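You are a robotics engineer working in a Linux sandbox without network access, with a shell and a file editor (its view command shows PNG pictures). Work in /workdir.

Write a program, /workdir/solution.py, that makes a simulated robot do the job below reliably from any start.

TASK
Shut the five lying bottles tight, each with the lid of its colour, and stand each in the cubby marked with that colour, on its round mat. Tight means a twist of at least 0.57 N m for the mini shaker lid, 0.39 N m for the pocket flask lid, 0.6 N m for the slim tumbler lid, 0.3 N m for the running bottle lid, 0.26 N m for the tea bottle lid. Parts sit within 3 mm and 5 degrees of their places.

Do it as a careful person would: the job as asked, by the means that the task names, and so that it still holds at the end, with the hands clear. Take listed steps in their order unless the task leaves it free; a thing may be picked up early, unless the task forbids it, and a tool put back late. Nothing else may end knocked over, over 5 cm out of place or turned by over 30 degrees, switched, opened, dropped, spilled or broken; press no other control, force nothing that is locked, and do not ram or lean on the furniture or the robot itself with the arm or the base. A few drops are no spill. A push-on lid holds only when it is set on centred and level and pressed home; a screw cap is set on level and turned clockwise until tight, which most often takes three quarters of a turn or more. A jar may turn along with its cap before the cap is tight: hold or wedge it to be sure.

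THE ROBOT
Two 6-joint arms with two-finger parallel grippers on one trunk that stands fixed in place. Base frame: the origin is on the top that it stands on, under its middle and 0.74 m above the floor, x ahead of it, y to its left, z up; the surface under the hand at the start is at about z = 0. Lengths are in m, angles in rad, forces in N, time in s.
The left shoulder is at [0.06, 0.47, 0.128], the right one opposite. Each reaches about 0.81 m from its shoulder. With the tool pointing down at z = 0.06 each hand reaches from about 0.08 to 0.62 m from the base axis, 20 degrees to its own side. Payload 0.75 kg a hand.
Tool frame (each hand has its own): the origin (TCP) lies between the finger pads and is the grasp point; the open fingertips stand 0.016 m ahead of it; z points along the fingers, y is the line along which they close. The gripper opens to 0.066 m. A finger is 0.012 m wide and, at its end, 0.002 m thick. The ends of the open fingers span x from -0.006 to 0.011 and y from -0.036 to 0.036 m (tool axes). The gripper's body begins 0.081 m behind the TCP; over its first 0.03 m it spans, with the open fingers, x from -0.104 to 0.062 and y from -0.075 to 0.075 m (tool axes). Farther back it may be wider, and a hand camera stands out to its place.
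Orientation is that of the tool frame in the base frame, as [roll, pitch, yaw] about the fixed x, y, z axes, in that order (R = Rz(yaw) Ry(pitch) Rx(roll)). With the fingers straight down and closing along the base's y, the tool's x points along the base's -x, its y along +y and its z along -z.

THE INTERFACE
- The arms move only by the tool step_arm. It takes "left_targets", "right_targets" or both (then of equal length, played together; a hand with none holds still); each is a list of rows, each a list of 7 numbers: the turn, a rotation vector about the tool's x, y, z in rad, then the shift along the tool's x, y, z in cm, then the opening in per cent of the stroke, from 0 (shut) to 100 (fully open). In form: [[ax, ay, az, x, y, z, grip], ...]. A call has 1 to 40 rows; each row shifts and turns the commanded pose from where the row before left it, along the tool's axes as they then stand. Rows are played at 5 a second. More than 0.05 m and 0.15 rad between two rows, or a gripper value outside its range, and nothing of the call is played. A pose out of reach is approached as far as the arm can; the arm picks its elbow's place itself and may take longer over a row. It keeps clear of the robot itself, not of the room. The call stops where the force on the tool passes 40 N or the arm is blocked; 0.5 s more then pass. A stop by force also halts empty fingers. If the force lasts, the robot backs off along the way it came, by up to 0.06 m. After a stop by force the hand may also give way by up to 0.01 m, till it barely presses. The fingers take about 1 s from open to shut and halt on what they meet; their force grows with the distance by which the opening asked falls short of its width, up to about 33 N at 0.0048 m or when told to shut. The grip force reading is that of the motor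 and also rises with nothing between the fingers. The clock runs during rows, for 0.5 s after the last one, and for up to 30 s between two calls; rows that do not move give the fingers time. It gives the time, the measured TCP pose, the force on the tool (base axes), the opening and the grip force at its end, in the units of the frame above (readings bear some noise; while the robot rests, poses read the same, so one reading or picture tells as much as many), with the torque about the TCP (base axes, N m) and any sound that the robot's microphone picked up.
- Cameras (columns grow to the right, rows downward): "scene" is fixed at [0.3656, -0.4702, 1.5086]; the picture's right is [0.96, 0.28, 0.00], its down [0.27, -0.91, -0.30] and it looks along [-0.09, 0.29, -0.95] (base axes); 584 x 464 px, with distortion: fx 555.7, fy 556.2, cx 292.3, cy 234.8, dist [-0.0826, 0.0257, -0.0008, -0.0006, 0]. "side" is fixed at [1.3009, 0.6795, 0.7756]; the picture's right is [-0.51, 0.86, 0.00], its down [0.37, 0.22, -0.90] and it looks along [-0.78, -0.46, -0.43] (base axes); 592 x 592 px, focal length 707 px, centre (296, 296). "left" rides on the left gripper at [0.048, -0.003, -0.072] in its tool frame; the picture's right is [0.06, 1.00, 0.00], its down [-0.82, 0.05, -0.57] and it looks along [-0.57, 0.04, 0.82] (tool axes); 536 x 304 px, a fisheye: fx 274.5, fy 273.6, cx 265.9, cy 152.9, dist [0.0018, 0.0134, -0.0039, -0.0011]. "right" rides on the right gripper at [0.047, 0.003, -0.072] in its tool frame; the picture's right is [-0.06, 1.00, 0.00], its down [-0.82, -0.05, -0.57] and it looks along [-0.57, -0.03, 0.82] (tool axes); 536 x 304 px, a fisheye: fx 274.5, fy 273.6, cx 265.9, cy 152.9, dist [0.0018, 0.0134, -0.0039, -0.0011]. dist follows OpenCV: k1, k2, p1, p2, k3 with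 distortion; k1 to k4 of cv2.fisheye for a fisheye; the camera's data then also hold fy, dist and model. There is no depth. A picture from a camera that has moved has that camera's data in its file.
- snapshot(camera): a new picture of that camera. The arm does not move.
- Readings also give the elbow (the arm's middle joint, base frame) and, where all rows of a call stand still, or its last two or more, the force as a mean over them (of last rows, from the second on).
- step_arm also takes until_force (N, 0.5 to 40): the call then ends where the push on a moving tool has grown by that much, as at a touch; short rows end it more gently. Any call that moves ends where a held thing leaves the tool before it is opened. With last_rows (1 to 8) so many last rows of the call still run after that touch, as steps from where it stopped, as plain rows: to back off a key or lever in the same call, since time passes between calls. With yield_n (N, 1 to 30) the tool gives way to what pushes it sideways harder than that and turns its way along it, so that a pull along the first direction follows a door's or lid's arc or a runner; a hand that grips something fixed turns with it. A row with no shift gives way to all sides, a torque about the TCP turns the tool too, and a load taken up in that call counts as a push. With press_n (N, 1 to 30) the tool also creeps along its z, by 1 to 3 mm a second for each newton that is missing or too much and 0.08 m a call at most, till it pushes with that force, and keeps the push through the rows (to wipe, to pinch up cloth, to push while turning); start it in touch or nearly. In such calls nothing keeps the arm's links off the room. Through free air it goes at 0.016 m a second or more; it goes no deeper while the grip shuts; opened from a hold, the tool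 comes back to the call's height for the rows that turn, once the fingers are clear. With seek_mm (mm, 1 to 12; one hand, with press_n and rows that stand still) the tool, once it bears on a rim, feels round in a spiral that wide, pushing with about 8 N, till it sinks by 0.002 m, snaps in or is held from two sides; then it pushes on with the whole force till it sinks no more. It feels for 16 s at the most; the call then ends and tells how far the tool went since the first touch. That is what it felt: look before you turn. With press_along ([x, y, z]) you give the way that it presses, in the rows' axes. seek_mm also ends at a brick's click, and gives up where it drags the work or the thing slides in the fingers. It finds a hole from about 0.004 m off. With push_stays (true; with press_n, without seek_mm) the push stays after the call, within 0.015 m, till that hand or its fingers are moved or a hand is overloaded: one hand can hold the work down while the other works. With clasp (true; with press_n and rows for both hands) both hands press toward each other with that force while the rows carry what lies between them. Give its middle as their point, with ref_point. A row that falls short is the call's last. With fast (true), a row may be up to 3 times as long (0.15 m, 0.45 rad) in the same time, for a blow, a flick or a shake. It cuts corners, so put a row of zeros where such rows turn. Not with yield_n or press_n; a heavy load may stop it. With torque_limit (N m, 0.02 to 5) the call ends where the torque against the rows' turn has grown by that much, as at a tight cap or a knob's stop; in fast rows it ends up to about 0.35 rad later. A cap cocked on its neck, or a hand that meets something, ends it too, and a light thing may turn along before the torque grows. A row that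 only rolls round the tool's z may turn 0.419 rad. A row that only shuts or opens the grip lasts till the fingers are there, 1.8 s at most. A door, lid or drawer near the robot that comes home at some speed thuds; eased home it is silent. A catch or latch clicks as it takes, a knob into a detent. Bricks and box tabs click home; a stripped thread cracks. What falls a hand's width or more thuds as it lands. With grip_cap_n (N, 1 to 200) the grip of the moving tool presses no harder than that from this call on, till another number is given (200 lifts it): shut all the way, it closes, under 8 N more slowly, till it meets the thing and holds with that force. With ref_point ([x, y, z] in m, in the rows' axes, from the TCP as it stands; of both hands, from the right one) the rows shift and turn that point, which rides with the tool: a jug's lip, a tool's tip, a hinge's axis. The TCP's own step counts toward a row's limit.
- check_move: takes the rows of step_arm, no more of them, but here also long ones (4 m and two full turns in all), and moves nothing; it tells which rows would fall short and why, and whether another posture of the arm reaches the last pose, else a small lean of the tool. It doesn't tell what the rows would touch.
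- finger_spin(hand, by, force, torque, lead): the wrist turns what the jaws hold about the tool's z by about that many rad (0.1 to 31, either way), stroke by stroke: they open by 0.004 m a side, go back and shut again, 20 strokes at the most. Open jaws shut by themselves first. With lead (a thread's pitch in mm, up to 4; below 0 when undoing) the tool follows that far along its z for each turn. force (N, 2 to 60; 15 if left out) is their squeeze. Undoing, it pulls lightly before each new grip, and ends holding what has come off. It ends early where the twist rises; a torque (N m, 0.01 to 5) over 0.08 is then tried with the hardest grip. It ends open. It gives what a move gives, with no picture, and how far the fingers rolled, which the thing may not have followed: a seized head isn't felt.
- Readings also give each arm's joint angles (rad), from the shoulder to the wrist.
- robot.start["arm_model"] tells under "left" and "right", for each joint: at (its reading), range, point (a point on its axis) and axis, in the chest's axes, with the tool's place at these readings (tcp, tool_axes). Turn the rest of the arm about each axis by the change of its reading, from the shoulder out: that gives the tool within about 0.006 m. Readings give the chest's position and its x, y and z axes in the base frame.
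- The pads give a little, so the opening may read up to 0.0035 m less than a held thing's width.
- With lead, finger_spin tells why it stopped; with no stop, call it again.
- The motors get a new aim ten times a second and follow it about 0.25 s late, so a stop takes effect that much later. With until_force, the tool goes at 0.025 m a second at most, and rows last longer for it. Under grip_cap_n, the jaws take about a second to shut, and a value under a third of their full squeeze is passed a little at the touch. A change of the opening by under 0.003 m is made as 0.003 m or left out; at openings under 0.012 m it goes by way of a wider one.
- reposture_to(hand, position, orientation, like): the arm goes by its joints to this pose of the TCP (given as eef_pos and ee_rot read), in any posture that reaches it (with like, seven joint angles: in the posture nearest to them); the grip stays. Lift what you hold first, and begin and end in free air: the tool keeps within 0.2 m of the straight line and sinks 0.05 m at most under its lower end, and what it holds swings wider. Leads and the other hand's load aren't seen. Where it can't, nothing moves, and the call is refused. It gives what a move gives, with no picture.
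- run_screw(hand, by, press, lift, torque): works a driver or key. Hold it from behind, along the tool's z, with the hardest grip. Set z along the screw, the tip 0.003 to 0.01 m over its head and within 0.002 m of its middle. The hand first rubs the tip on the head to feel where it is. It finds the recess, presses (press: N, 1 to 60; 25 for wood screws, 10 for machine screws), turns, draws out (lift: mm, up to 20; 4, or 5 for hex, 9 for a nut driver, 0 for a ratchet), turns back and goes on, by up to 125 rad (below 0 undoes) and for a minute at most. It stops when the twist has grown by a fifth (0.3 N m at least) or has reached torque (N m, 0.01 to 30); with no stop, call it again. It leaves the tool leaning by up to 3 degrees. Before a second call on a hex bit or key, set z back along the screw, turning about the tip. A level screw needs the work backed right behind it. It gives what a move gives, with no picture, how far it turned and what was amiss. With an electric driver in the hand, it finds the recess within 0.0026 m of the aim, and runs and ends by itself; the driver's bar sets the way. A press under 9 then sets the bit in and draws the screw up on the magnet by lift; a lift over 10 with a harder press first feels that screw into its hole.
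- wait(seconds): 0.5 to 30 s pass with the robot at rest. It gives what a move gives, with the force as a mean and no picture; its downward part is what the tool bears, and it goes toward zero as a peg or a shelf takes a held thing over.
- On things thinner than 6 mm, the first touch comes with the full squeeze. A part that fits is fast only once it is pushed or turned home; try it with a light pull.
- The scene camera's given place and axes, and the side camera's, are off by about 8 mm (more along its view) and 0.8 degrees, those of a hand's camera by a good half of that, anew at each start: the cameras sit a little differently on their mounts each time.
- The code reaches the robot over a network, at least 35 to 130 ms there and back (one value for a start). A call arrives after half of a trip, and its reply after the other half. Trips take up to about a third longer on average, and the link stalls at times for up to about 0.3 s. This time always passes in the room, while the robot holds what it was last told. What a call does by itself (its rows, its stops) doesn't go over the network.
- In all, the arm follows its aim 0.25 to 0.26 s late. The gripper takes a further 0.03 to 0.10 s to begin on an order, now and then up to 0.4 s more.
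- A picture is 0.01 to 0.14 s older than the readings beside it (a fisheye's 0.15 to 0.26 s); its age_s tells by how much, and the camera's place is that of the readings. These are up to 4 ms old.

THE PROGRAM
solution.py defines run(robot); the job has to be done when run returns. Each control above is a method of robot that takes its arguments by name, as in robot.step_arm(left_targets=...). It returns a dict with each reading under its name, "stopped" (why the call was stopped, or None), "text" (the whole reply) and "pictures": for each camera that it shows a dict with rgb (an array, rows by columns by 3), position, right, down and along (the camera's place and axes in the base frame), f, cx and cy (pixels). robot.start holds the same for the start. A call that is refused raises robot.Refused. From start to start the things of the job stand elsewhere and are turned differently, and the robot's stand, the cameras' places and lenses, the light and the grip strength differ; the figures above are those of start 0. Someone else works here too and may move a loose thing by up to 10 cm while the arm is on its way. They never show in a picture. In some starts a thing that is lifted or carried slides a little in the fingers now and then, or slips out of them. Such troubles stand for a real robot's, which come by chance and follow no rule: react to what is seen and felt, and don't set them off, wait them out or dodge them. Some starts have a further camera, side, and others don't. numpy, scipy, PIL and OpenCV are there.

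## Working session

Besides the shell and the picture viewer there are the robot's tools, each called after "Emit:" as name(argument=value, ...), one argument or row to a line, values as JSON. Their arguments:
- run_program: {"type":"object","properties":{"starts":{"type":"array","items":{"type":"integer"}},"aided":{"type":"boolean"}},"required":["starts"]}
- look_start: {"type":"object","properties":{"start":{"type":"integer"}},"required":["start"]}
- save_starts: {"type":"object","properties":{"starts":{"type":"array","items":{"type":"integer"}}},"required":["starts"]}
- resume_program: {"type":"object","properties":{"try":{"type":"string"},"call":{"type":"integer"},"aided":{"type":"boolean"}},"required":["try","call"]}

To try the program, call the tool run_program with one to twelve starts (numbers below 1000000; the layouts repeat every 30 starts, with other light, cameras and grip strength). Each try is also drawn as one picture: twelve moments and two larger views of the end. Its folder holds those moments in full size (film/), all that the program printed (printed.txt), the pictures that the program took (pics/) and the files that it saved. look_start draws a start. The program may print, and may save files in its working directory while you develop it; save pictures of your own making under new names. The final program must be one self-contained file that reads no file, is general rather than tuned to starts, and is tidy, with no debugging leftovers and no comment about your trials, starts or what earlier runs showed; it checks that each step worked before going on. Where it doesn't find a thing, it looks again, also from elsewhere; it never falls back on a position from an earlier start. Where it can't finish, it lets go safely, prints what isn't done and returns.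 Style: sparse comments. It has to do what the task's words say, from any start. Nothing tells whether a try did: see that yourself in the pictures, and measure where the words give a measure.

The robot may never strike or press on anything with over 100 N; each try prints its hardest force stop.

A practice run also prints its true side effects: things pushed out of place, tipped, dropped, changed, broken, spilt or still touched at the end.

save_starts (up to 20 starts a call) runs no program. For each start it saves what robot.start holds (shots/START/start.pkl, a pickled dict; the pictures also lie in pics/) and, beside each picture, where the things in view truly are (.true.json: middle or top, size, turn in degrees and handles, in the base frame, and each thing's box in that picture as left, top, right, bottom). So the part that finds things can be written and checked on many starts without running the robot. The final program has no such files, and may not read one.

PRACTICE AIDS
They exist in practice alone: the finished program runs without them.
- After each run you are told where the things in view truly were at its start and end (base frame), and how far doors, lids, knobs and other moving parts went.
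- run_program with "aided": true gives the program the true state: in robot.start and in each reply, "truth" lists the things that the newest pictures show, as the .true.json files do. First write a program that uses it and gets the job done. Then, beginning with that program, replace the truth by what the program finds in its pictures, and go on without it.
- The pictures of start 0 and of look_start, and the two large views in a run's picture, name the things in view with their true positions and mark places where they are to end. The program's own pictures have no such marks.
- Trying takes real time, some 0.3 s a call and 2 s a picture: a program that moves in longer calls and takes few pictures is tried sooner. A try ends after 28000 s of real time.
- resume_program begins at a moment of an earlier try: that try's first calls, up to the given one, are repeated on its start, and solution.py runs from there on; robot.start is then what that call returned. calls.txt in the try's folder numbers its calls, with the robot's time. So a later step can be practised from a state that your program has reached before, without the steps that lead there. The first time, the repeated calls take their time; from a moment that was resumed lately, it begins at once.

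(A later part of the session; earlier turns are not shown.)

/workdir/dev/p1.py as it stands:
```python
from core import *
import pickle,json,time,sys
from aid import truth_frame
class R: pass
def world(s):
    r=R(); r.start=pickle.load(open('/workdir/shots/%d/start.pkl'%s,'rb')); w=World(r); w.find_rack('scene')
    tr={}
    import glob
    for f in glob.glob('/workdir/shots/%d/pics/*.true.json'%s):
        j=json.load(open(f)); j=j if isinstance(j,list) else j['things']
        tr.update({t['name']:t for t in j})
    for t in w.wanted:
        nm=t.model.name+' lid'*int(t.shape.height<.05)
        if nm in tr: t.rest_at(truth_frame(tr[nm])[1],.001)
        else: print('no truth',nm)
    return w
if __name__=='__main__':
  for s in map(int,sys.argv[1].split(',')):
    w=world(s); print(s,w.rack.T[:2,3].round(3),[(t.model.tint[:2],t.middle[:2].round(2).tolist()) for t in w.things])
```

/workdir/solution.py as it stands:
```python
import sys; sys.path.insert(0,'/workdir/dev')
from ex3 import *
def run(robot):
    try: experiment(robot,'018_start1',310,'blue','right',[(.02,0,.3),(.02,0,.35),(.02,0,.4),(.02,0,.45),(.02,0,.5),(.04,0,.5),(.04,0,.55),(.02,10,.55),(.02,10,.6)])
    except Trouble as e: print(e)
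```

```bash
cd /workdir && cat src/50_scene.py src/55_plans.py
```

```text
# ---------------------------------------------------------------- finding and following things

UPRIGHT, LYING, OVERTURNED = 0, np.pi / 2, np.pi  # how far the axis of a resting thing leans
CIRCLE = level(np.arange(12) * np.pi / 6)


def resting(shape, lean, x, y, yaw, floor=0.0):
    """Poses of a thing at rest with its middle over x, y; its top points toward yaw when it lies."""
    height = shape.radius if lean == LYING else shape.height / 2
    return placed(x, y, floor + height, yaw) @ turn(1, lean) @ shift(-shape.middle)


class Thing(Frame):
    def __init__(self, belief, model, shape, lean):
        super().__init__(belief, resting(shape, lean, 0, 0, 0), np.zeros(6), shape=shape)
        self.model, self.facing, self.moves, self.turned = model, 0, 0, 0
        self.found = self.tight = self.shelved = False

    @property
    def is_lid(self):
        return self.shape is self.model.lid

    @property
    def capped(self):
        return self.shape is self.model.shut

    @property
    def name(self):
        return self.model.name + ' lid' * self.is_lid

    @property
    def two_faced(self):
        """Whether the outline hardly tells the foot from the top."""
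        return self.capped or self.model.steel and not self.is_lid

    @property
    def middle(self):
        return apply(self.T, self.shape.middle)

    @property
    def lean(self):
        return (UPRIGHT, LYING, OVERTURNED)[int(round(angle_between(self.T[:3, 2], Z) / LYING))]

    def rest_at(self, T, sigma):
        self.put(T, [0, 0, 0.1 * (abs(T[2, 2]) < 0.5), sigma, sigma, 0], pivot=apply(T, self.shape.middle))
        self.found = True

    def unsettle(self, by=0.008):
        """Allows for a slide between the fingers, or for a push along the table."""
        if self.parent:
            self.loosen(by * np.array([1, 12, 1, 0.75, 0.06, 0.75]))
        else:
            self.loosen(by * np.array([0, 0, 12 * (self.lean == LYING), 1, 1, 0]))


class World:
    TABLE = np.arange(0.1, 0.54, 0.006), np.arange(-0.7, 0.7, 0.006)

    def __init__(self, robot):
        self.robot, self.reading, self.belief = robot, robot.start, Belief()
        self.arms = {side: Arm(self, side) for side in SIDE}
        self.bottles = {tint: Thing(self.belief, m, m.bottle, LYING) for tint, m in MODELS.items()}
        self.lids = {tint: Thing(self.belief, m, m.lid, UPRIGHT) for tint, m in MODELS.items()}
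        self.rack = Frame(self.belief, np.eye(4), np.zeros(6), shape=Rack([]))
        self.nudge = 0.0  # how far the fingers may push low things aside
        self.cameras, self.views = {}, {name: View(picture) for name, picture in robot.start['pictures'].items()}
        for name, view in self.views.items():
            if name in SIDE:
                tool, mount = self.arms[name].tool, inverse(read_pose(self.reading, name)) @ view.stated
                self.cameras[name] = Frame(self.belief, mount, [0.3 * DEG] * 3 + [0.005] * 3, tool)
                fit(view, self.cameras[name], [tool])
            else:
                pivot = Frame(self.belief, shift(0.35 * X), [0.5 * DEG] * 3 + [0.02, 0.02, 0.012])
                self.cameras[name] = Frame(self.belief, inverse(pivot.T) @ view.stated, np.zeros(6), pivot)

    @property
    def wanted(self):
        return [*self.bottles.values(), *(lid for tint, lid in self.lids.items() if not self.bottles[tint].capped)]

    @property
    def things(self):
        return [thing for thing in self.wanted if thing.found]

    @property
    def scenery(self):
        return [self.rack, *self.things, *(Balls(*arm.spheres()) for arm in self.arms.values())]

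    def space(self, side, ignore=(), width=OPEN, load=None, other_arm=False):
        things = [(t.T, t.shape, Space.SLACK + self.nudge * (t.middle[2] < 0.04)) for t in self.things if t not in ignore]
        return Space(side, width, self.rack, things, other_arm and self.arms[OTHER[side]].spheres(), load)

    def floor(self, points):
        """The height of the table or the cubbies' floor under points."""
        return self.rack.shape.floor(apply(inverse(self.rack.T), points))

    def borne(self, thing):
        return thing.lean == UPRIGHT and thing.T[2, 3] < self.floor(thing.middle) + 0.004

    def come_to_rest(self, thing, sigma):
        """Takes a thing that has left the fingers to rest right under where it was held."""
        tool, lean = thing.parent, thing.lean
        spot = thing.T[:3, 3] if lean == UPRIGHT else thing.middle
        yaw = bearing(thing.T[:3, 2 if lean == LYING else 0])
        thing.rest_at(resting(thing.shape, lean, *spot[:2], yaw, self.floor(spot)), 0.1)
        self.belief.learn(drift(thing, tool, spot)[:2], np.zeros(2), sigma)

    def centre(self, frame, thing, height, axes):
        """Takes in that a frame sits on a thing's axis, as far as these of its own axes go."""
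        point, across = apply(thing.T, Z * height), frame.T[:3, axes].T
        thing.loosen([0.2 * DEG, 0.5 * DEG, 0.2 * DEG, 0.0005, 0.0002, 0.0005])
        self.belief.learn(across @ drift(thing, frame, point), across @ (frame.T[:3, 3] - point), 0.0008)

    def snapshot(self, name):
        picture = self.robot.snapshot(camera=name)['pictures'][name]
        self.views[name] = View(picture, self.views[name].white)

    def colours(self, name, points):
        """What the newest picture shows at these points; black outside it."""
        view = self.views[name]
        px = view.project(apply(inverse(self.cameras[name].T), points.reshape(-1, 3)))
        inside = view.inside(px)
        px = np.where(inside[:, None], px, 0).round().astype(int)
        return (view.image[px[:, 1], px[:, 0]] * inside[:, None]).reshape(points.shape)

    def find_rack(self, name):
        """Looks for the top board with its five tags, and reads their order."""
        along, across = grid([0.008, 0.027], np.linspace(-0.028, 0.028, 3))
        tags = np.array([np.c_[along, across + k * Rack.PITCH, along * 0 + Rack.TOP] for k in range(-2, 3)])
        along, across = grid([-0.048, -0.008], np.linspace(-0.318, 0.318, 16))
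        board = np.c_[along, across, along * 0 + Rack.TOP]
        x, y, yaw = grid(np.arange(0.08, 0.36, 0.007), np.arange(-0.2, 0.2, 0.008), np.arange(-12, 13, 3) * DEG)
        poses = placed(x, y, 0, yaw)
        colours = self.colours(name, apply(poses, board))
        wooden = (likeness(colours, 'wood') - likeness(colours, 'grey')).mean(1)
        likely = np.argsort(-wooden)[:3000]
        colours = self.colours(name, apply(poses[likely], tags.reshape(-1, 3)))
        tinted = np.array([likeness(colours, tint).reshape(-1, 5, 6).mean(2) for tint in MODELS])
        orders = np.array(list(itertools.permutations(range(5))))
        match = tinted[orders, :, range(5)].mean(1) + wooden[likely]
        order, best = np.unravel_index(match.argmax(), match.shape)
        if (tinted[orders[order], best, range(5)] > 0.4).sum() < 2:
            return False
        self.rack.shape = Rack([list(MODELS)[k] for k in orders[order]])
        self.rack.put(poses[likely[best]], [0, 0, 2 * DEG, 0.1, 0.1, 0])
        self.align(name, self.rack, self.rack.T[:3, 3])
        fit(self.views[name], self.cameras[name], [self.rack])
        self.rack.loosen([0, 0, 0.3 * DEG, 0.005, 0.005, 0])
        return True

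    def sight_line(self, name, thing):
        """Two directions across the line of sight to a thing, and how it moves along them with the belief."""
        camera, middle = self.cameras[name], apply(thing.T, thing.shape.middle)
        across = np.linalg.svd([middle - camera.T[:3, 3]])[2][1:]
        return across, across @ drift(thing, camera, middle)

    def align(self, name, thing, point):
        """Takes in that the middle of a thing shows roughly where point does."""
        across, J = self.sight_line(name, thing)
        self.belief.learn(J, across @ (point - apply(thing.T, thing.shape.middle)), 0.004, 4)

    def guesses(self, name, thing, lean, least=0.3):
        """Resting poses in which the thing would cover patches of its colour, the likeliest first."""
        shape, eye = thing.shape, self.cameras[name].T[:3, 3]
        scenery = [(t.T, t.shape) for t in [self.rack, *self.things] if t is not thing]

        def cover(poses, filling):
            points = apply(poses, filling)
            colours = self.colours(name, points)
            tinted = (likeness(colours, shape.tint) + 2 * likeness(colours, shape.tint, True)) / 3
            tinted[tinted > 0] *= unhidden(eye, points[tinted > 0], scenery, shape.tint)
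            return (tinted - likeness(colours, 'grey') / 2).mean(1)

        spots = grid(*self.TABLE, [2 * Rack.FLOOR]).T
        free = self.rack.shape.distance(apply(inverse(self.rack.T), spots)) > 0.01
        free &= (self.floor(spots) == 0) | (thing.capped and lean == UPRIGHT)
        free &= (np.linalg.norm(spots - thing.middle * [1, 1, 0], axis=1) < 0.15) | (not thing.found)
        x, y, floor = *spots[free, :2].T, self.floor(spots[free])
        if not len(x):
            return
        patch = cover(placed(*apply(resting(shape, lean, x, y, 0, floor), shape.middle).T), 0.017 * CIRCLE)
        likely = np.argsort(-patch)[:300]
        k, yaw = grid(likely[patch[likely] > 0.1], np.arange(0, np.pi, 7.5 * DEG) if lean == LYING else [0.0])
        x, y, floor = (a[k.astype(int)] for a in (x, y, floor))
        poses = resting(shape, lean, x, y, yaw, floor)
        centring = shift(shape.middle - Z * shape.painted.mean()) if lean == LYING else np.eye(4)
        scores = cover(poses @ centring, shape.filling())
        for _ in range(2):
            if not len(scores) or scores.max() < least:
                return
            best = scores.argmax()
            scores[np.hypot(x - x[best], y - y[best]) < 0.03 + shape.height / 2] = 0
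            yield poses[best] @ centring

    def neck_shows(self, name, bottle, T):
        """How much the picture shows a neck where pose T has it: bare steel is striped, a lid leaves a groove."""
        model, eye = bottle.model, self.cameras[name].T[:3, 3]
        if bottle.capped:
            heights, radius = model.seat + np.array([-0.012, -0.003, 0.006]), model.bottle.radius - 0.002
        else:
            heights, radius = bottle.shape.height - np.array([0.003, 0.006, 0.009]), model.neck
        h, a = grid(heights, bearing(apply(inverse(T), eye)) + np.linspace(-1, 1, 9))
        points = apply(T, radius * level(a) + Z * h[:, None])
        colours = self.colours(name, points).reshape(3, 9, 3)
        scenery = [(other.T, other.shape) for other in self.scenery if other is not bottle]
        if colours.max(-1).min() == 0 or not unhidden(eye, points, scenery).all():
            return np.nan
        if bottle.capped:
            return np.median(np.abs(np.diff(np.log(colours + 0.03), 2, 0)).max(-1)) / 4
        return np.abs(np.diff(colours.max(-1), 2).mean(0)).mean()

    def check_facing(self, name, bottle):
        T = bottle.shape.end_for_end(bottle.T)
        bottle.facing += np.nan_to_num(self.neck_shows(name, bottle, bottle.T) - self.neck_shows(name, bottle, T))
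        if bottle.facing < 0:
            bottle.facing = -bottle.facing
            self.set_at(name, bottle, T)
            fit(self.views[name], self.cameras[name], [bottle], self.scenery)

    def set_at(self, name, thing, T):
        thing.rest_at(T, 0.1)
        self.align(name, thing, thing.middle)

    def trial(self, name, thing, place):
        """How well a thing fits the picture after place() has set it somewhere; nothing changes."""
        saved, state, axis = self.belief.copy(), dict(vars(thing)), thing.T[:3, 2]
        place()
        seen = fit(self.views[name], self.cameras[name], [thing], self.scenery).get(thing)
        score, alike = 0, axis @ thing.T[:3, 2]
        if seen and seen.support > max(24 if name in SIDE else 10, 0.3 * seen.count, 2 * seen.against):
            score = (seen.support - seen.against) * (1 if alike > 0.5 else 0.9 if alike < -0.5 else 0.6)
        self.belief.restore(saved)
        vars(thing).update(state)
        return score

    def find(self, name, thing, least=0):
        """Sets a thing where the newest picture shows it best, if that scores more than least."""
        options = [thing.unsettle] * thing.found
        for lean in () if thing.found and thing.parent else (UPRIGHT, LYING):
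            for T in self.guesses(name, thing, lean):
                ways = sorted([T, thing.shape.end_for_end(T)], key=lambda way: -way[:3, 2] @ thing.T[:3, 2])
                for T in [T] if lean == UPRIGHT else ways[:1] if thing.two_faced and not thing.capped else ways:
                    options.append(lambda T=T: self.set_at(name, thing, T))
        scores = [self.trial(name, thing, place) for place in options]
        if max(scores, default=0) <= least:
            return False
        options[int(np.argmax(scores))]()
        thing.facing = 0.05
        return True

    def study(self, name):
        """Corrects the belief by the newest picture, and searches it for what is not where it was."""
        view, camera = self.views[name], self.cameras[name]
        loose = [t for t in self.things if not t.parent and not t.shelved]
        known = [self.rack, *(t for t in self.things if not t.shelved)] if name in SIDE else loose
        for thing in sorted(loose, key=lambda t: angle_between(t.middle - camera.T[:3, 3], camera.T[:3, 2])):
            J = self.sight_line(name, thing)[1]
            if name not in SIDE:
                thing.unsettle(0.003)
            elif np.trace(J @ self.belief.P @ J.T) > 0.011 ** 2:
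                for T in itertools.islice(self.guesses(name, thing, thing.lean, 0.65), 1):
                    self.align(name, thing, apply(T, thing.shape.middle))
            elif thing.lean == UPRIGHT and not thing.is_lid:
                thing.unsettle(0.0005)
        before = self.belief.copy()
        seen = fit(view, camera, known, self.scenery)
        doubtful = [t for t in self.things if t in seen and seen[t].doubtful and not (t.parent and self.borne(t))]
        if doubtful:
            self.belief.restore(before)
            fit(view, camera, [t for t in known if t not in doubtful], self.scenery)
        for thing in self.wanted:
            old = seen[thing] if thing in doubtful else None
            if old or not thing.found:
                least = 1.5 * max(0, old.support - old.against) + 5 if old else 0
                if self.find(name, thing, least) or old and old.support > old.against + 10:
                    seen.update(fit(view, camera, [thing], self.scenery))
                elif old and old.refuted and not thing.parent:
                    thing.found = False
        for thing in self.things:
            if thing in seen and not thing.parent:
                if thing.two_faced and thing.lean == LYING:
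                    self.check_facing(name, thing)
                if name not in SIDE:
                    thing.unsettle(0.003)
        return seen

    def look(self, name):
        self.snapshot(name)
        return self.study(name)


# ---------------------------------------------------------------- plans
# A grip is a tool pose in a round thing's frame; it heads along the frame's x, which may be twirled at will.

HEADINGS = np.arange(24) * 15 * DEG
SWEEP = np.linspace(90, -90, 7) * DEG  # headings of a screwing stroke that keep the hand's bulge off the rack
FEASIBLE, ROOMY, HOVER = 0.002, 0.005, 0.012


def grip_at(height, pitch, camera_on_top=False, short=0.0):
    return aim([0, 0, height], 0, pitch * DEG, np.pi * camera_on_top) @ shift(-Z * short)


def crown_grip(thing):
    """From straight above, on a lid."""
    return grip_at(thing.model.skirt + thing.model.seat * thing.capped - 0.003, 90)


def holding_grips(bottle):
    return [grip_at(bottle.model.bottle.height - 0.055, pitch) for pitch in (3, 10)]


def shelving_grip(bottle, pitch, share=0.4):
    return grip_at(bottle.model.seat + share * bottle.model.skirt + 0.004 * (pitch > 20), pitch, True, 0.006)


def carrying_grips(thing):
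    if thing.is_lid:
        return [grip_at(thing.model.skirt - 0.004, pitch, top) for pitch in (90, 70, 50) for top in (False, True)]
    if not thing.capped or thing.lean == LYING:
        return [grip_at(thing.shape.height / 2 + rise, pitch, top)
                for rise in (0.015, 0.035) for pitch in (10, 25) for top in (False, True)]
    return [crown_grip(thing)] + [grip_at(0.1, pitch, top) for pitch in (15, 40) for top in (False, True)]


def release_width(thing, grip):
    return thing.shape.girth(grip[2, 3]) + 0.007


def rate_stand(world, side, thing, grip, poses, ignore=(), other_arm=False):
    """How well an arm can take a thing at these poses, or set it there."""
    ignore, tools = [thing, *ignore], poses @ grip
    empty, loaded = (world.space(side, ignore, OPEN, load, other_arm) for load in (None, (inverse(grip), thing.shape)))
    scores = loaded.rating(tools)
    good = scores > 0
    scores[good] = np.min([scores[good], empty.rating(tools[good] @ shift(-Z * 0.045), 0.55),
                           loaded.rating(shift(Z * 0.025) @ tools[good], 0.55)], 0)
    return scores


def plan_pick(world, side, thing, grip, other_arm=False):
    """The best way for the thing's x to point when it is gripped, and its rating."""
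    toward = -Z[None] if thing.lean == LYING else level(HEADINGS)
    scores = rate_stand(world, side, thing, grip, twirled(thing.T, toward), (), other_arm)
    return scores.max(), toward[scores.argmax()]


def plan_shutting(world, bottle):
    """Which arm holds the bottle, by which grip and where, while the other screws the lid on."""
    model, lid = bottle.model, None if bottle.capped else world.lids[bottle.model.tint]
    best = (-1, None)
    for holder, screwer in OTHER.items():
        picks = [(plan_pick(world, holder, bottle, grip)[0], grip) for grip in holding_grips(bottle)]
        fetch = plan_pick(world, screwer, lid, crown_grip(lid))[0] if lid else 1
        if min(fetch, max(score for score, _ in picks)) < FEASIBLE:
            continue
        x, y = grid(np.arange(0.3, 0.44, 0.01), np.arange(-0.02, 0.13, 0.01) * SIDE[screwer])
        above = world.space(screwer, [bottle, lid])
        strokes = np.min([above.rating(placed(x, y, 0, SWEEP[:, None]) @ grip_at(height + model.skirt, 90), stretch)
                          for height, stretch in ((model.seat, 0.75), (model.seat + 0.035, 0.55))], (0, 1))
        k, heading = grid(np.flatnonzero(strokes > 0), np.arange(70, 171, 10) * DEG * SIDE[screwer])
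        k = k.astype(int)
        poses = placed(x[k], y[k], 0, heading)
        for pick, grip in picks if len(k) else ():
            scores = np.minimum(strokes[k], rate_stand(world, holder, bottle, grip, poses, [lid]))
            score = min(scores.max(), pick + 0.005, fetch + 0.005) if pick >= FEASIBLE else -1
            best = max(best, (score, (bottle, holder, grip, poses[scores.argmax()])), key=lambda plan: plan[0])
    return best


def lane(place, grip, way, shares):
    """Tool poses from a bottle's place in a cubby (share 0) out to the open (share 1)."""
    swing, dip, rise = way
    late = (1.5 * shares - 0.5).clip(0)
    out = placed(-0.085 * shares, 0, rise * shares)
    return place @ turn(2, swing * late) @ out @ grip @ turn(1, -dip * shares)


def cubby(world, bottle, heading):
    return world.rack.T @ placed(*world.rack.shape.mat(bottle.model.tint), np.pi + heading)


def plan_lane(world, side, bottle, grip, place, loaded):
    """The best way into a cubby with the bottle, or out of it with the fingers just clear of it."""
    if loaded:
        space = world.space(side, [bottle], bottle.shape.girth(grip[2, 3]), (inverse(grip), bottle.shape))
    else:
        space = world.space(side, [bottle], release_width(bottle, grip))
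    ways = grid(np.array([0, -20, 20, -40, 40]) * DEG, np.array([0, 8, 16]) * DEG, [0.012, 0.03]).T
    poses = np.array([lane(place, grip, way, np.linspace(0.125, 1, 8)) for way in ways])
    ratings = space.rating(poses, 0.6)
    scores = ratings.min(1) + 0.1 * ratings[:, -1] - np.abs(ways) @ [0.001, 0.003, 0]
    return ratings[scores.argmax()].min(), ways[scores.argmax()]


def plan_shelving(world, bottle):
    """Which arm stands a shut bottle in its cubby, by which grip and heading."""
    finals, headings = [], np.arange(-12, 13, 3) * DEG
    places = placed(0, 0, np.array([[0], [HOVER]])) @ cubby(world, bottle, headings)
    for side, share, pitch in itertools.product(SIDE, (0.4, 0.6), range(10, 36, 5)):
        grip = shelving_grip(bottle, pitch, share)
        space = world.space(side, [bottle], release_width(bottle, grip), (inverse(grip), bottle.shape))
        scores = space.rating(places @ grip).min(0) - 0.002 * np.abs(headings) - 0.005 * (share - 0.4)
        finals.append((scores.max(), side, grip, headings[scores.argmax()]))
    best = (-1, None)
    for score, side, grip, heading in sorted(finals, key=lambda final: -final[0]):
        place = cubby(world, bottle, heading)
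        if score > max(best[0], 0):
            score = min(score, plan_lane(world, side, bottle, grip, place, False)[0])
        if score > max(best[0], 0) and not world.floor(bottle.middle):
            score = min(score, plan_pick(world, side, bottle, grip)[0],
                        plan_lane(world, side, bottle, grip, shift(Z * HOVER) @ place, True)[0])
        best = max(best, (score, (bottle, side, grip, heading)), key=lambda plan: plan[0])
    return best


def free_spots(world, thing):
    """Places on the table for a thing, and how well each keeps it out of the way."""
    x, y = grid(np.arange(0.2, 0.48, 0.03), np.arange(-0.6, 0.61, 0.03))
    points = np.c_[x, y, 0 * x + 0.02]
    room = np.min([t.shape.distance(apply(inverse(t.T), points)) for t in [world.rack, *world.things] if t is not thing], 0)
    room -= thing.shape.radius
    ahead, aside, _ = apply(inverse(world.rack.T), points).T
    if thing.is_lid:
        merit = np.minimum(room, 0.05) + np.minimum(np.abs(y), 0.25) / 2 + np.minimum(ahead, 0.15) / 4
    else:
        merit = np.minimum(room, 0.12) + np.minimum(np.abs(aside), 0.47) / 2
    usable = (room > 0.025) & ((ahead > 0) | (np.abs(aside) > Rack.HALF))
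    return x[usable], y[usable], merit[usable]


def plan_spot(world, side, thing, grip, other_arm=False):
    """Where an arm best stands a thing, so that the arm that needs it next can take it."""
    x, y, merit = free_spots(world, thing)
    if thing.is_lid:
        user, next_grip = 'left' if world.bottles[thing.model.tint].middle[1] < 0 else 'right', crown_grip(thing)
    elif thing.tight:
        user, next_grip = 'left' if cubby(world, thing, 0)[1, 3] > -0.03 else 'right', shelving_grip(thing, 20)
    else:
        user, next_grip = side, holding_grips(thing)[-1]
    poses = placed(x[:, None], y[:, None], 0, HEADINGS[::2])
    wanted = rate_stand(world, user, thing, next_grip, poses).max(1, initial=-1)
    merit = 0.3 * (wanted > 0) + merit + 4 * wanted.clip(0)
    scores = rate_stand(world, side, thing, grip, poses, (), other_arm)
    value = np.where(scores > FEASIBLE, 4 * scores + merit[:, None], -1)
    return (value.max(), poses.reshape(-1, 4, 4)[value.argmax()]) if value.size else (-1, None)


def plan_moving(world, thing):
    """Which arm moves a thing out of the way and by which grip, and where it would go."""
    best = (-1, None, None)
    for side in SIDE:
        picks = [(plan_pick(world, side, thing, grip)[0] - 0.003 * abs(grip[0, 2]), grip) for grip in carrying_grips(thing)]
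        for score, grip in sorted(picks, key=lambda pick: -pick[0])[:2]:
            if score > 0:
                value, spot = plan_spot(world, side, thing, grip)
                best = max(best, (value + 4 * score, (thing, side, grip), spot), key=lambda plan: plan[0])
    return best
```

```bash
cd /workdir && cat src/60_task.py
```

```text
# ---------------------------------------------------------------- the steps of the job

def parked(side):
    return aim([0.27, 0.55 * SIDE[side], 0.3], 0, 90 * DEG)


def lookouts(side, tour):
    """Poses from which a hand's camera sees its half of the table, a little different on each tour."""
    s = SIDE[side]
    elsewhere = shift([0, (0, 0.07, -0.03)[tour % 3] * s, 0])
    return [elsewhere @ aim([0.38, 0.37 * s, 0.24], 0, 105 * DEG),
            elsewhere @ aim([0.38, 0.12 * s, 0.25], -60 * s * DEG, 90 * DEG, -1.2 * s),
            elsewhere @ aim([0.37, 0.2 * s, 0.24], -145 * s * DEG, 30 * DEG, np.pi)]


class Job:
    PATIENCE = 5  # setbacks in a row without progress

    def __init__(self, robot):
        self.world, self.troubles = World(robot), (Trouble, robot.Refused)
        self.arms, self.bottles, self.lids = self.world.arms, self.world.bottles, self.world.lids
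        self.fixed = [name for name in self.world.cameras if name not in SIDE]
        self.tours, self.slipping = 0, []

    def attempt(self, step, *arguments):
        try:
            step(*arguments)
            return True
        except self.troubles as trouble:
            print('Setback:', trouble)
            return False

    # ------------------------------------------------------------ looking

    def park(self, *arms):
        for arm in arms:
            if apart(arm.T, parked(arm.side))[0] > 0.06:
                arm.travel(parked(arm.side))

    def scan(self, name):
        world = self.world
        world.snapshot(name)
        if world.rack.shape.order or world.find_rack(name):
            world.study(name)
            for tint, bottle in self.bottles.items():
                if bottle.capped and not bottle.tight and world.find(name, self.lids[tint]):
                    bottle.shape, bottle.turned = bottle.model.bottle, 0

    def survey(self):
        world = self.world
        for name in self.fixed:
            if not world.rack.shape.order:
                world.find_rack(name)
        self.park(*self.arms.values())
        for name in self.fixed:
            if name == self.fixed[0] or not all(thing.found for thing in world.wanted):
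                self.scan(name)
        for arm in self.arms.values():
            for T in lookouts(arm.side, self.tours):
                if self.attempt(arm.travel, T):
                    self.scan(arm.side)
            self.park(arm)
        self.tours += 1
        if not world.rack.shape.order:
            raise Trouble('the cubbies are not in sight')

    def sees(self, arm, thing):
        """Looks through a hand's camera; false if the thing should show in it and does not."""
        for _ in range(2):
            seen = self.world.look(arm.side).get(thing)
            if thing.found and (not seen or seen.support > max(0.5 * seen.against, 0.15 * seen.count - 5)):
                return True
        thing.found = bool(thing.parent)
        return False

    def watch(self, arm, thing):
        if not self.sees(arm, thing):
            raise Trouble('the %s is not where it should be' % thing.name)

    # ------------------------------------------------------------ taking and setting down

    def squeeze(self, arm, thing, height):
        arm.grip(0)
        if abs(arm.width + 0.001 - thing.shape.girth(height)) > 0.004:
            raise Trouble('the %s hand did not get hold of the %s' % (arm.side, thing.name))

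    def close_on(self, arm, thing, grip, toward):
        """Shuts the fingers on a thing that lies between them."""
        arm.settle(twirled(thing.T, toward) @ grip)
        self.squeeze(arm, thing, grip[2, 3])
        self.attach(arm, thing, grip, toward)

    def attach(self, arm, thing, grip, toward):
        T = inverse(arm.T) @ twirled(thing.T, toward)
        centred = apply(T, Z * grip[2, 3])
        T = shift(centred * [1, 0, 1]) @ pose(rotation(-T[1, 2] * np.cross(T[:3, 2], Y)), 0) @ shift(-centred) @ T
        thing.put(T, [0.3 * DEG, 0.8 * DEG, 0.3 * DEG, 0.0012, 0.0003, 0.0012], arm.tool, np.zeros(3))
        arm.load = thing

    def release(self, arm, width=OPEN, sigma=0.003):
        self.world.come_to_rest(arm.load, sigma)
        arm.load = None
        arm.grip(width)

    def approach(self, arm, thing, grip, toward):
        """Brings the open fingers round a thing by sight; false if it turns out to have been moved."""
        planned = thing.T

        def stays():
            return (self.sees(arm, thing) and angle_between(thing.T[:3, 2], planned[:3, 2]) < 0.2
                    and np.linalg.norm(thing.middle - apply(planned, thing.shape.middle)) < 0.02)

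        def short_by(distance):
            return twirled(thing.T, toward) @ grip @ shift(-Z * distance)

        clear = 0.045 if thing.is_lid or abs(grip[2, 2]) > 0.99 else 0.06
        arm.travel(short_by(clear), 0.015)
        if not stays():
            return False
        arm.glide(short_by(clear - 0.012))
        if not stays():
            return False
        arm.settle(short_by(clear - 0.015), 0.002)
        arm.glide(short_by(0), 0.04)
        if stays():
            return True
        arm.glide(arm.T @ shift(-Z * clear))
        return False

    def pick(self, arm, thing, grip):
        for _ in range(4):
            for name in self.fixed:
                if not thing.found:
                    self.world.look(name)
            score, toward = plan_pick(self.world, arm.side, thing, grip, True)
            if score < 0 or not thing.found:
                break
            if self.approach(arm, thing, grip, toward):
                self.close_on(arm, thing, grip, toward)
                arm.glide(shift(Z * 0.025) @ arm.T)
                return self.watch(arm, thing)
        raise Trouble('the %s hand cannot take the %s' % (arm.side, thing.name))

    def lower(self, arm, T):
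        """Lowers the load from just over the pose T till it is borne."""
        thing, start = arm.load, T @ inverse(arm.load.local)
        for depth in np.arange(0.002, 0.015, 0.003):
            arm.glide(shift(-Z * depth) @ start, 0.03)
            if arm.T[2, 3] > start[2, 3] - depth + 0.0015:
                return
        raise Trouble('the %s meets nothing to stand on' % thing.name)

    def stand(self, arm, T):
        """Carries the load to the upright pose T and lets go of it there."""
        thing = arm.load
        arm.travel(shift(Z * 0.025) @ T @ inverse(thing.local), 0.015)
        self.watch(arm, thing)
        arm.glide(shift(Z * 0.006) @ T @ inverse(thing.local))
        self.lower(arm, T)
        self.release(arm)

    def move(self, thing, side, grip):
        arm = self.arms[side]
        thing.moves += 1
        self.park(self.arms[OTHER[side]])
        self.pick(arm, thing, grip)
        self.put_aside(arm)

    def put_aside(self, arm):
        thing = arm.load
        value, T = plan_spot(self.world, arm.side, thing, inverse(thing.local), True)
        if value < 0:
            raise Trouble('no place for the %s' % thing.name)
        self.stand(arm, T)
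        arm.glide(arm.T @ shift(-Z * 0.05))
        self.watch(arm, thing)

    # ------------------------------------------------------------ shutting a bottle

    def shut(self, bottle, side, grip, station):
        holder, screwer, lid = self.arms[side], self.arms[OTHER[side]], self.lids[bottle.model.tint]
        if bottle.capped:
            self.park(screwer)
        else:
            self.park(holder)
            self.pick(screwer, lid, crown_grip(lid))
            screwer.travel(self.waiting_pose(screwer), 0.015)
        self.pick(holder, bottle, grip)
        self.stand(holder, station)
        self.watch(holder, bottle)
        self.close_on(holder, bottle, grip, station[:3, 0])
        if bottle.capped:
            screwer.travel(self.crown(bottle, SWEEP[0], 0.035), 0.01)
            self.watch(screwer, bottle)
            screwer.settle(self.crown(bottle, SWEEP[0], 0.03), 0.002)
        else:
            self.set_on(screwer, bottle, lid)
        self.screw(screwer, bottle)
        screwer.glide(shift(Z * 0.035) @ screwer.T)
        self.release(holder)
        holder.glide(holder.T @ shift(-Z * 0.055))
        self.watch(holder, bottle)

    def waiting_pose(self, arm):
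        poses = placed(*grid([0.34, 0.38, 0.42], np.array([0.18, 0.24, 0.3]) * SIDE[arm.side]), 0.19) @ grip_at(0, 90)
        return poses[arm.space().rating(poses).argmax()]

    def crown(self, bottle, heading, above=0.0):
        return twirled(bottle.T, level(heading)) @ shift(Z * above) @ crown_grip(bottle)

    def set_on(self, arm, bottle, lid):
        """Sets the held lid on the bottle's neck."""
        heading, mouth = 20 * DEG * SIDE[arm.side], bottle.shape.height

        def over(height, aside=0.0):
            return twirled(bottle.T, level(heading)) @ shift([0, aside, mouth + height]) @ inverse(lid.local)

        def sunk():
            return apply(inverse(bottle.T), lid.T[:3, 3])[2] < mouth - 0.0055

        for _ in range(3):
            arm.travel(over(0.014, 0.04 * SIDE[arm.side]), 0.01)
            self.watch(arm, bottle)
            arm.glide(over(0.008))
            for _ in range(2):
                self.watch(arm, lid)
                arm.settle(over(0.005))
            arm.glide(over(-0.009), 0.02)
            if not sunk():
                arm.glide(shift(-Z * 0.003) @ arm.T, 0.02)
            if not sunk():
                arm.play([], 2, press_n=6, seek_mm=5)
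            if sunk():
                self.world.centre(lid, bottle, mouth, [0, 1])
                arm.load, bottle.shape, lid.found = None, bottle.model.shut, False
                return
            arm.settle(over(0.016), 0.004)
            lid.unsettle(0.003)
            bottle.unsettle(0.001)
        raise Trouble('the %s does not go onto the neck' % lid.name)

    def take_crown(self, arm, bottle):
        """Takes the lid afresh, at the start of a stroke."""
        above = max(0, bottle.model.travel - bottle.model.lead * bottle.turned) - 0.002
        arm.grip(OPEN)
        arm.settle(self.crown(bottle, arm.heading, above), 0.003)
        arm.roll(arm.heading - SWEEP[0], 0.35)
        arm.settle(self.crown(bottle, SWEEP[0], above), 0.002)
        height = crown_grip(bottle)[2, 3]
        self.squeeze(arm, bottle, height)
        self.world.centre(arm.tool, bottle, height, [1])

    def stroke(self, arm, bottle, end, **options):
        start = arm.heading
        stopped = arm.roll(start - end, 0.13, bottle.model.lead, **options)
        bottle.turned += start - arm.heading
        return stopped

    def screw(self, arm, bottle):
        """Turns the lid clockwise, stroke by stroke, till it takes its twist with a margin."""
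        margins, snug = [1.25, 1.12, 1.08, 1.04], False
        for _ in range(14):
            self.take_crown(arm, bottle)
            if not snug:
                snug = self.stroke(arm, bottle, SWEEP[-1], torque_limit=0.15)
                if snug and bottle.turned < 4:  # too early to be tight: it has caught
                    self.stroke(arm, bottle, SWEEP[0])
                    snug = False
            elif arm.roll(0.3, 0.02, torque_limit=margins[0] * bottle.model.twist):
                arm.roll(0.07, 0.015)  # a stop makes the wrist spring back, so end on a forward twist
                break
            elif arm.twist < 0.33:
                snug = False
            elif len(margins) > 1:
                margins.pop(0)
            else:
                self.slipping.append(bottle)
                break
        else:
            raise Trouble('the %s lid does not get tight' % bottle.model.name)
        bottle.tight = True
        arm.grip(OPEN)

    # ------------------------------------------------------------ standing a bottle in its cubby

    def off_mat(self, bottle):
        return (bottle.T - cubby(self.world, bottle, 0))[:3, 3] * [1, 1, 0]

    def slide(self, arm, place, grip, way, start, end):
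        path = solve_joints(arm.side, lane(place, grip, way, np.linspace(start, end, 9)))
        if not followable(path):
            raise Trouble('the %s arm cannot follow the way to the cubby' % arm.side)
        arm.follow(path, 0.04)

    def carry_in(self, arm, heading):
        bottle = arm.load

        def hover():
            return shift(Z * HOVER) @ cubby(self.world, bottle, heading)

        room, way = plan_lane(self.world, arm.side, bottle, inverse(bottle.local), hover(), True)
        if room < -0.003:
            raise Trouble('the way to the %s cubby is not free' % bottle.model.tint)
        arm.travel(lane(hover(), inverse(bottle.local), way, np.ones(1))[0], 0.012)
        for start, end in ((1, 0.8), (0.8, 0.4), (0.4, 0)):
            self.watch(arm, bottle)
            self.slide(arm, hover(), inverse(bottle.local), way, start, end)

    def seat(self, arm, heading, bias):
        """Lowers the load onto its mat, and again with a better aim if it strays on the way down."""
        bottle, stray = arm.load, np.zeros(3)
        for retry in range(4):
            if retry:
                arm.settle(shift(Z * 0.008) @ arm.T, 0.003)
            bottle.unsettle(0.0007)
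            self.watch(arm, bottle)
            aimed = shift(-bias - stray) @ cubby(self.world, bottle, heading)
            arm.settle(shift(Z * 0.006) @ aimed @ inverse(bottle.local), 0.0015)
            self.lower(arm, aimed)
            miss = self.off_mat(bottle) + bias
            if np.linalg.norm(miss) < 0.0013:
                return
            stray += miss / 2

    def shelve(self, bottle, side, grip, heading):
        world, arm = self.world, self.arms[side]
        toward, bias = cubby(world, bottle, heading)[:3, 0], np.zeros(3)

        def reach(*shares):
            for start, end in zip(shares, shares[1:]):
                self.slide(arm, twirled(bottle.T, toward), grip, way, start, end)
                self.watch(arm, bottle)

        self.park(self.arms[OTHER[side]])
        if world.floor(bottle.middle):
            way = plan_lane(world, side, bottle, grip, twirled(bottle.T, toward), False)[1]
            arm.travel(lane(twirled(bottle.T, toward), grip, way, np.ones(1))[0], 0.012)
            arm.grip(release_width(bottle, grip))
            self.watch(arm, bottle)
            reach(1, 0.6)
        else:
            self.pick(arm, bottle, grip)
            self.carry_in(arm, heading)
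        for tolerance in (0.0016, 0.0016, 0.0018, 0.002, 0.0023, np.inf):
            if arm.load:
                self.seat(arm, heading, bias)
                self.release(arm, release_width(bottle, grip))
                way = plan_lane(world, side, bottle, grip, twirled(bottle.T, toward), False)[1]
                reach(0, 0.6)
                bias = (bias + self.off_mat(bottle) / 2).clip(-0.003, 0.003)
            if np.linalg.norm(self.off_mat(bottle)) < tolerance:
                break
            reach(0.6, 0.35, 0)
            self.close_on(arm, bottle, grip, toward)
            arm.settle(shift(Z * 0.008) @ arm.T, 0.003)
        reach(0.6, 1)
        arm.grip(OPEN)
        bottle.shelved = bottle.lean == UPRIGHT and np.linalg.norm(self.off_mat(bottle)) < 0.0025
        if not bottle.shelved:
            raise Trouble('the %s is off its mat' % bottle.name)

    # ------------------------------------------------------------ choosing what to do

    def direct_step(self):
        """The shelving or shutting that is best done next, and how much room it has."""
        world = self.world
        pending = [bottle for bottle in self.bottles.values() if bottle.found and not bottle.shelved]
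        for bottle in sorted(pending, key=lambda b: abs(b.middle[1])):
            if bottle.tight and bottle.lean == UPRIGHT:
                score, plan = plan_shelving(world, bottle)
                if score > FEASIBLE:
                    return np.inf, self.shelve, plan
        ready = [b for b in pending if not b.tight and (b.capped or self.lids[b.model.tint].found)]
        score, plan = max((plan_shutting(world, bottle) for bottle in ready), key=lambda p: p[0], default=(-1, None))
        return score, self.shut, plan

    def room_after(self, thing, spot):
        """How much room the next direct step would have with a thing moved to a spot."""
        saved, state = self.world.belief.copy(), dict(vars(thing))
        thing.rest_at(spot, 0)
        score = self.direct_step()[0]
        self.world.belief.restore(saved)
        vars(thing).update(state)
        return score

    def next_step(self):
        world = self.world
        world.look(self.fixed[0])
        for world.nudge in (0.0, 0.016):
            score, step, plan = self.direct_step()
            movable = [t for t in world.things if not t.shelved and t.moves < 4 and not world.floor(t.middle)]
            for thing in movable if score < np.inf else ():
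                if thing.tight and (thing.lean != UPRIGHT or abs(thing.middle[1]) < 0.3):
                    value, move, _ = plan_moving(world, thing)
                    if value > 0:
                        return self.move, move
            if score > ROOMY:
                return step, plan
            clearing = []
            for thing in sorted(movable, key=lambda t: 0.2 * t.moves + abs(t.middle[1])):
                value, move, spot = plan_moving(world, thing)
                if value > 0 and self.room_after(thing, spot) > max(score, FEASIBLE) + 0.002:
                    return self.move, move
                if value > 0 and not thing.moves:
                    clearing.append(move)
            if score > FEASIBLE:
                return step, plan
            if clearing and (world.nudge or abs(clearing[0][0].middle[1]) < 0.25):
                return self.move, clearing[0]
        raise Trouble('nothing more is in sight and within reach')

    # ------------------------------------------------------------ getting over a setback

    def free_hand(self, arm):
        """Lets go of what stands by itself, notes a drop, and backs off."""
        if arm.load:
            arm.grip(0)
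            if arm.width < 0.02:
                self.release(arm, 0, 0.012)
            elif self.world.borne(arm.load):
                self.release(arm, arm.width + 0.008)
        elif arm.width > 0.02 and not arm.opening:
            arm.grip(arm.width + 0.012)
        arm.withdraw()

    def put_down_here(self, arm):
        """Lowers the load straight down till it is borne, and lets go."""
        spheres = arm.load.shape.spheres()
        height = (apply(arm.load.T, spheres[:, :3])[:, 2] - spheres[:, 3]).min() - self.world.floor(arm.load.middle)
        self.attempt(lambda: arm.glide(shift(-Z * (height + 0.004)) @ arm.T, 0.03, until_force=15))
        self.release(arm, OPEN, 0.012)
        arm.withdraw()

    def let_go(self):
        """Sets down whatever is still held and takes both hands out of the way."""
        for arm in sorted(self.arms.values(), key=lambda arm: -arm.T[2, 3]):
            self.attempt(self.free_hand, arm)
        for arm in sorted(self.arms.values(), key=lambda arm: 1 + arm.load.is_lid if arm.load else 0):
            for step in (self.put_aside, self.put_aside, self.put_down_here):
                if arm.load and not self.attempt(step, arm):
                    self.attempt(self.free_hand, arm)
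            if not self.attempt(self.park, arm):
                self.attempt(arm.withdraw)
            if not arm.load and arm.opening < 100:
                self.attempt(arm.grip, OPEN)

    def work(self):
        self.survey()
        while not all(bottle.shelved for bottle in self.bottles.values()):
            step, plan = self.next_step()
            step(*plan)

    def progress(self):
        return sum(bottle.capped + bottle.tight + int(bottle.shelved) for bottle in self.bottles.values())


def run(robot):
    job, best, setbacks = Job(robot), 0, 0
    while setbacks < job.PATIENCE and not job.attempt(job.work):
        setbacks = 1 if job.progress() > best else setbacks + 1
        best = max(best, job.progress())
        job.let_go()
    job.let_go()
    for bottle in job.bottles.values():
        if not bottle.tight:
            print('Not done: the %s is not shut tight.' % bottle.name)
        if bottle in job.slipping:
            print('Not sure: the %s slipped in the fingers before its lid took the full twist.' % bottle.name)
        if not bottle.shelved:
            print('Not done: the %s is not on its mat.' % bottle.name)
```

```bash
cd /workdir && cat dev/wrap.py dev/sim.py dev/build.py dev/g.sh
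```

```text
"""dev harness: logs, overlays, errors against the truth, saved states"""
import core, pickle, time, builtins, traceback
from core import *
from base import Log
from aid import truth_frame,diff
np.set_printoptions(precision=2,suppress=True,linewidth=200)
G={}
def note(*a): builtins.print(G['r'].n,*a,file=G['f'],flush=True)
def say(*a):
    note(*a)
    if a[0] in ('Setback:',) or str(a[0]).startswith('Not'): builtins.print(G['r'].n,*[str(x)[:150] for x in a])
    if a[0]=='Setback:': note(traceback.format_exc(limit=-4))
core.print=say
def short(t): return t.shape.tint[:2]+('L' if t.shape is t.model.lid else 'S' if t.shape is t.model.shut else '') if hasattr(t,'model') else 'rack'
_snap=World.snapshot
def snap(w,name):
    res=w.robot.snapshot(camera=name); w.views[name]=View(res['pictures'][name],w.views[name].white); G['truth']={t['name']:t for t in res.get('truth',[])}
World.snapshot=snap
_study=World.study
def study(w,name):
    T0=w.cameras[name].T; S=_study(w,name); out=[]
    for t,x in S.items():
        if x.support+x.against<8: continue
        e=''; tr=G.get('truth',{}).get(getattr(t,'name',0))
        if tr and t.found:
            sh,T=truth_frame(tr)
            if 'lid' in t.name: T=shift([*tr['centre'][:2],tr['foot_top_z'][0]])
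            e='(%.0f,%.0f,%.0f'%tuple((t.T-T)[:3,3]*1000)+('|%.0fd)'%(angle_between(t.T[:3,2],T[:3,2])/DEG) if angle_between(t.T[:3,2],T[:3,2])>1.5*DEG else ')')
        out.append('%s%s:%d/%d%s'%(short(t),'*'*bool(t.parent),x.support,x.against,e))
    note('look',name,'d%.1f'%(apart(T0,w.cameras[name].T)[0]*1000),' '.join(out),' '.join('MISS '+short(t) for t in w.wanted if not t.found))
    if S: np.save('dbg_%03d.npy'%w.robot.n,np.vstack([np.c_[x.pixels,np.where(x.sure<.3,0,1+(np.abs(x.miss)>1))] for x in S.values()]))
    return S
World.study=study
def save(job):
    r=job.world.robot; job.world.robot=None; pickle.dump(job,open('w_%03d.pkl'%r.n,'wb')); job.world.robot=r
def trace(cls,name,keep=False):
    f=getattr(cls,name)
    def g(s,*a,**k):
        note('>',name,*[getattr(x,'side',None) or short(x) for x in a if isinstance(x,(Arm,Thing))])
        if keep: save(s)
        return f(s,*a,**k)
    g.__name__=name; setattr(cls,name,g)
for n in ('pick','stand','close_on','release','put_aside','let_go','survey','seat','carry_in','free_hand','put_down_here'): trace(Job,n)
for n in ('next_step','set_on','screw'): trace(Job,n,True)
_glide=Arm.glide
def glide(a,T,*x,**k):
    _glide(a,T,*x,**k); note('  glide',a.side[0],diff(T,a.T).round(1),'q3 %.2f'%a.q[2])
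Arm.glide=glide
_next=Job.next_step
def next_step(j):
    step,plan=_next(j); say('STEP',step.__name__,short(plan[0]),plan[1][0],j.world.reading['clock'],'nudge'*bool(j.world.nudge)); return step,plan
Job.next_step=next_step
_roll=Arm.roll
def roll(a,angle,step,lead=0.,**k):
    h=a.heading; s=_roll(a,angle,step,lead,**k); o=a.world.arms[OTHER[a.side]]
    if step<.3: note('  roll %.2f of %.2f'%(h-a.heading,angle),k,'STOP'*bool(s),'tw %.2f hw %.1f'%(a.twist,o.width*1000),'turned %.1f'%(o.load.turned if o.load else 0),a.world.reading.get('sound') or '')
    return s
Arm.roll=roll
_call=Arm.call
def call(a,*x,**k):
    r=_call(a,*x,**k)
    if r.get('sound') or r['stopped'] and 'torque_limit' not in k: note('  event',r.get('sound'),r['stopped'])
    if 'seek_mm' in k: note('  seek')
    return r
Arm.call=call
_off=Job.off_mat
def off(j,b):
    d=_off(j,b); note('  off',short(b),'held'*bool(b.parent),(d[:2]*1000).round(1)); return d
Job.off_mat=off
def start(robot):
    G['r']=Log(robot); G['f']=open('debug.txt','w'); G['t']=time.time(); return G['r']
def resume(robot,run,n):
    r=start(robot); r.n=n; job=pickle.load(open('/workdir/runs/%s/w_%03d.pkl'%(run,n),'rb')); job.world.robot=r
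    for t in job.world.wanted:
        m=MODELS[t.model.tint]; t.shape=m.lid if t.shape is t.model.lid else m.shut if t.shape is t.model.shut else m.bottle; t.model=m
    return job
def steps(job,count=99):
    while count and not all(b.shelved for b in job.bottles.values()):
        step,plan=job.next_step(); step(*plan); count-=1
def full(robot,patience=3):
    import events
    r=start(robot); events.install('events.pkl'); Job.PATIENCE=patience
    try: core.run(r)
    except Exception: note(traceback.format_exc()); builtins.print('CRASH',traceback.format_exc(limit=-2)[-500:])
    builtins.print('end',G['r'].n,G['r'].last['clock'],'real %.0f'%(time.time()-G['t']))
"""kinematic dry run: perfect arms, no vision"""
import core
from core import *
import pickle,json,time,sys,glob
from aid import truth_frame
from p1 import world
class Fake:
    class Refused(Exception): pass
    def __init__(s,start): s.start=start; s.r={k:v for k,v in start.items() if k!='pictures'}; s.cmd={h:read_pose(start,h) for h in SIDE}; s.n=0; s.turn=0; s.low=1
    def step_arm(s,**kw):
        h='left' if 'left_targets' in kw else 'right'; rows=kw[h+'_targets']; assert 1<=len(rows)<=40,len(rows); r=dict(s.r); r['stopped']=None; s.n+=1; a=s.job.arms[h]
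        for row in rows:
            assert np.linalg.norm(row[3:6])<=5 and (np.linalg.norm(row[:3])<=.15 or abs(row[2])<.419 and not any(row[:2]+row[3:6])),row
            s.cmd[h]=s.cmd[h]@pose(rotation(row[:3]),np.array(row[3:6])/100); r['clock']+=.2
            if 'torque_limit' in kw:
                s.turn+=row[2]
                if s.turn>9: r['stopped']='torque'; s.turn*=kw['torque_limit']<.2; break
        T=s.cmd[h]
        if a.load and a.load.lean==UPRIGHT:
            z=(T@a.load.local)[2,3]; fl=.012*(a.load.T[0,3]<s.job.world.rack.T[0,3]+.05 and abs(a.load.T[1,3])<.35)
            T=s.cmd[h]=shift(Z*max(0,fl-z))@T
        r['clock']+=.5; r[h+'_eef_pos']=T[:3,3]; r[h+'_ee_rot']=Rotation.from_matrix(T[:3,:3]).as_euler('xyz'); r[h+'_joint angles']=np.insert(solve_joints(h,T),2,0)
        g=rows[-1][6]*.00066; r[h+'_ft_torque']=[0,0,1.2 if len(rows)==3 else .17]
        if g==0:
            t=min(s.job.world.things,key=lambda t:t.shape.distance(apply(inverse(t.T),T[:3,3]))); g=t.shape.girth(min(apply(inverse(t.T),T[:3,3])[2],t.model.seat+t.model.skirt-.003)) if not a.load else r[h+'_width']
        r[h+'_width']=g; s.r=r; return r
core.yielding=lambda side,q:(np.full(6,1e-9),np.zeros(6)); Linkage.PLAY=np.zeros(6)
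out=[]
def say(*a):
    if a[0] in('STEP','Setback:'): out.append(' '.join(map(str,a[1:4 if a[0]=='STEP' else 9])).replace('running bottle','G').replace('mini shaker','P').replace('pocket flask','B').replace('slim tumbler','C').replace('tea bottle','O').replace(' left','<').replace(' right','>').replace(' lid','l'))
_next=Job.next_step
def next_step(j):
    step,plan=_next(j); say('STEP',step.__name__,plan[0].name,plan[1]+'!'*bool(j.world.nudge)); return step,plan
Job.next_step=next_step
core.print=say
def make(s):
    w0=world(s); w0.study('scene'); p=w0.rack.T[:2,3]; p=[min((.164,.214),key=lambda v:abs(v-p[0])),min((0,.05),key=lambda v:abs(v-p[1]))]
    f=Fake(w0.robot.start); j=Job(f); f.job=j; w=j.world; w.belief.x[:]=0; w.rack.shape=w0.rack.shape; w.rack.put(shift([*p,0]),np.zeros(6))
    w1=world(s)
    for t,u in zip(w.wanted,w1.wanted): t.rest_at(u.T,.001)
    w.look=lambda n:{}; w.snapshot=w.study=lambda n:{}; w.find=lambda *a:False
    return j,f,p
if __name__=='__main__':
  for s in map(int,sys.argv[1].split(',')):
    t0=time.time(); out.clear(); j,f,p=make(s); Job.PATIENCE=2; core.Job=lambda r:j
    try: core.run(f)
    except Exception as e:
        import traceback; traceback.print_exc()
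    print(s,p,'OK' if all(b.shelved for b in j.bottles.values()) else 'FAIL','calls',f.n,'t %.0f cpu %.0f'%(f.r['clock'],time.time()-t0),', '.join(out),flush=True)
import glob,sys
src=''.join(open(f).read() for f in sorted(glob.glob('/workdir/src/*.py'))).rstrip()+'\n'
open('/workdir/dev/core.py','w').write(src)
if len(sys.argv)>1 and sys.argv[1]=='final': open('/workdir/solution.py','w').write(src)
#!/bin/bash
# g.sh RUN from to [width]
awk -v a=$2 -v b=$3 '($1 ~ /^[0-9]+$/ && $1>=a && $1<=b)' /workdir/runs/$1/debug.txt | cut -c1-${4:-170}
```

```bash
cd /workdir && python3 dev/build.py && cd dev && export OMP_NUM_THREADS=1 && (timeout 560 python3 sim.py 0,1,2,3,4 > /tmp/simA.txt 2>&1 &  timeout 560 python3 sim.py 5,6,7,8,9 > /tmp/simB.txt 2>&1; wait); cat /tmp/simA.txt /tmp/simB.txt | cut -c1-600
```

```text
0 [0.214, 0.05] FAIL calls 354 t 790 cpu 57 shut B<, move B>, shut P>, shelve P<, shut O>, shelve B>, move O<, shut C>, shelve C<, move Gl>, shut G<, shelve G>, nothing more is in sight and within reach, nothing more is in sight and within reach
1 [0.214, 0] FAIL calls 340 t 750 cpu 52 shut P>, shelve P<, shut O>, move O<, shut B<, shelve B>, shut C>, shelve C<, move Gl>, shut G<, shelve G>, nothing more is in sight and within reach, nothing more is in sight and within reach
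2 [0.214, 0] FAIL calls 361 t 785 cpu 58 shut B<, move B>, shut C>, shelve C<, shut O>, shelve B>, move O<, move Pl<, shut P>, shelve P<, move Gl>, shut G<, shelve G>, nothing more is in sight and within reach, nothing more is in sight and within reach
3 [0.214, 0] FAIL calls 161 t 375 cpu 37 shut G<, shelve G>, shut B<, shelve B>, the> arm cannot follow the way to the cubby, shelve B>, the> arm cannot follow the way to the cubby, no clear way for the> arm, no clear way for the> arm
4 [0.214, 0.05] FAIL calls 351 t 758 cpu 51 shut B<, shelve B>, shut O>, move O<, shut C>, shelve C<, move Pl<, shut P>, shelve P<, move Gl<, shut G<, shelve G>, nothing more is in sight and within reach, nothing more is in sight and within reach
5 [0.214, 0] FAIL calls 327 t 698 cpu 44 shut B<, shelve B>, shut P>, shelve P<, shut O>, move O<, shut C>, shelve C<, shut G<, shelve G>, nothing more is in sight and within reach, nothing more is in sight and within reach
6 [0.164, 0] OK calls 332 t 708 cpu 41 shut C>, shelve C<, shut O>, shelve O<, shut B<, shelve B>, shut P>, shelve P<, move Gl>, shut G<, shelve G>
7 [0.164, 0] OK calls 320 t 682 cpu 37 shut B<, shelve B>, shut G<, shelve G>, shut C>, shelve C<, shut O>, shelve O<, shut P>, shelve P<
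8 [0.214, 0] FAIL calls 357 t 791 cpu 51 shut O>, move O<, shut C>, shelve C<, shut B<, shelve B>, move Pl<, shut P>, shelve P<, move Gl>, shut G<, shelve G>, nothing more is in sight and within reach, nothing more is in sight and within reach
9 [0.214, 0.05] FAIL calls 355 t 789 cpu 53 shut P>, shelve P<, shut O>, move O<, shut C>, shelve C<, move Gl>, shut G<, shelve G>, move Bl>, shut B<, shelve B>, nothing more is in sight and within reach, nothing more is in sight and within reach
```

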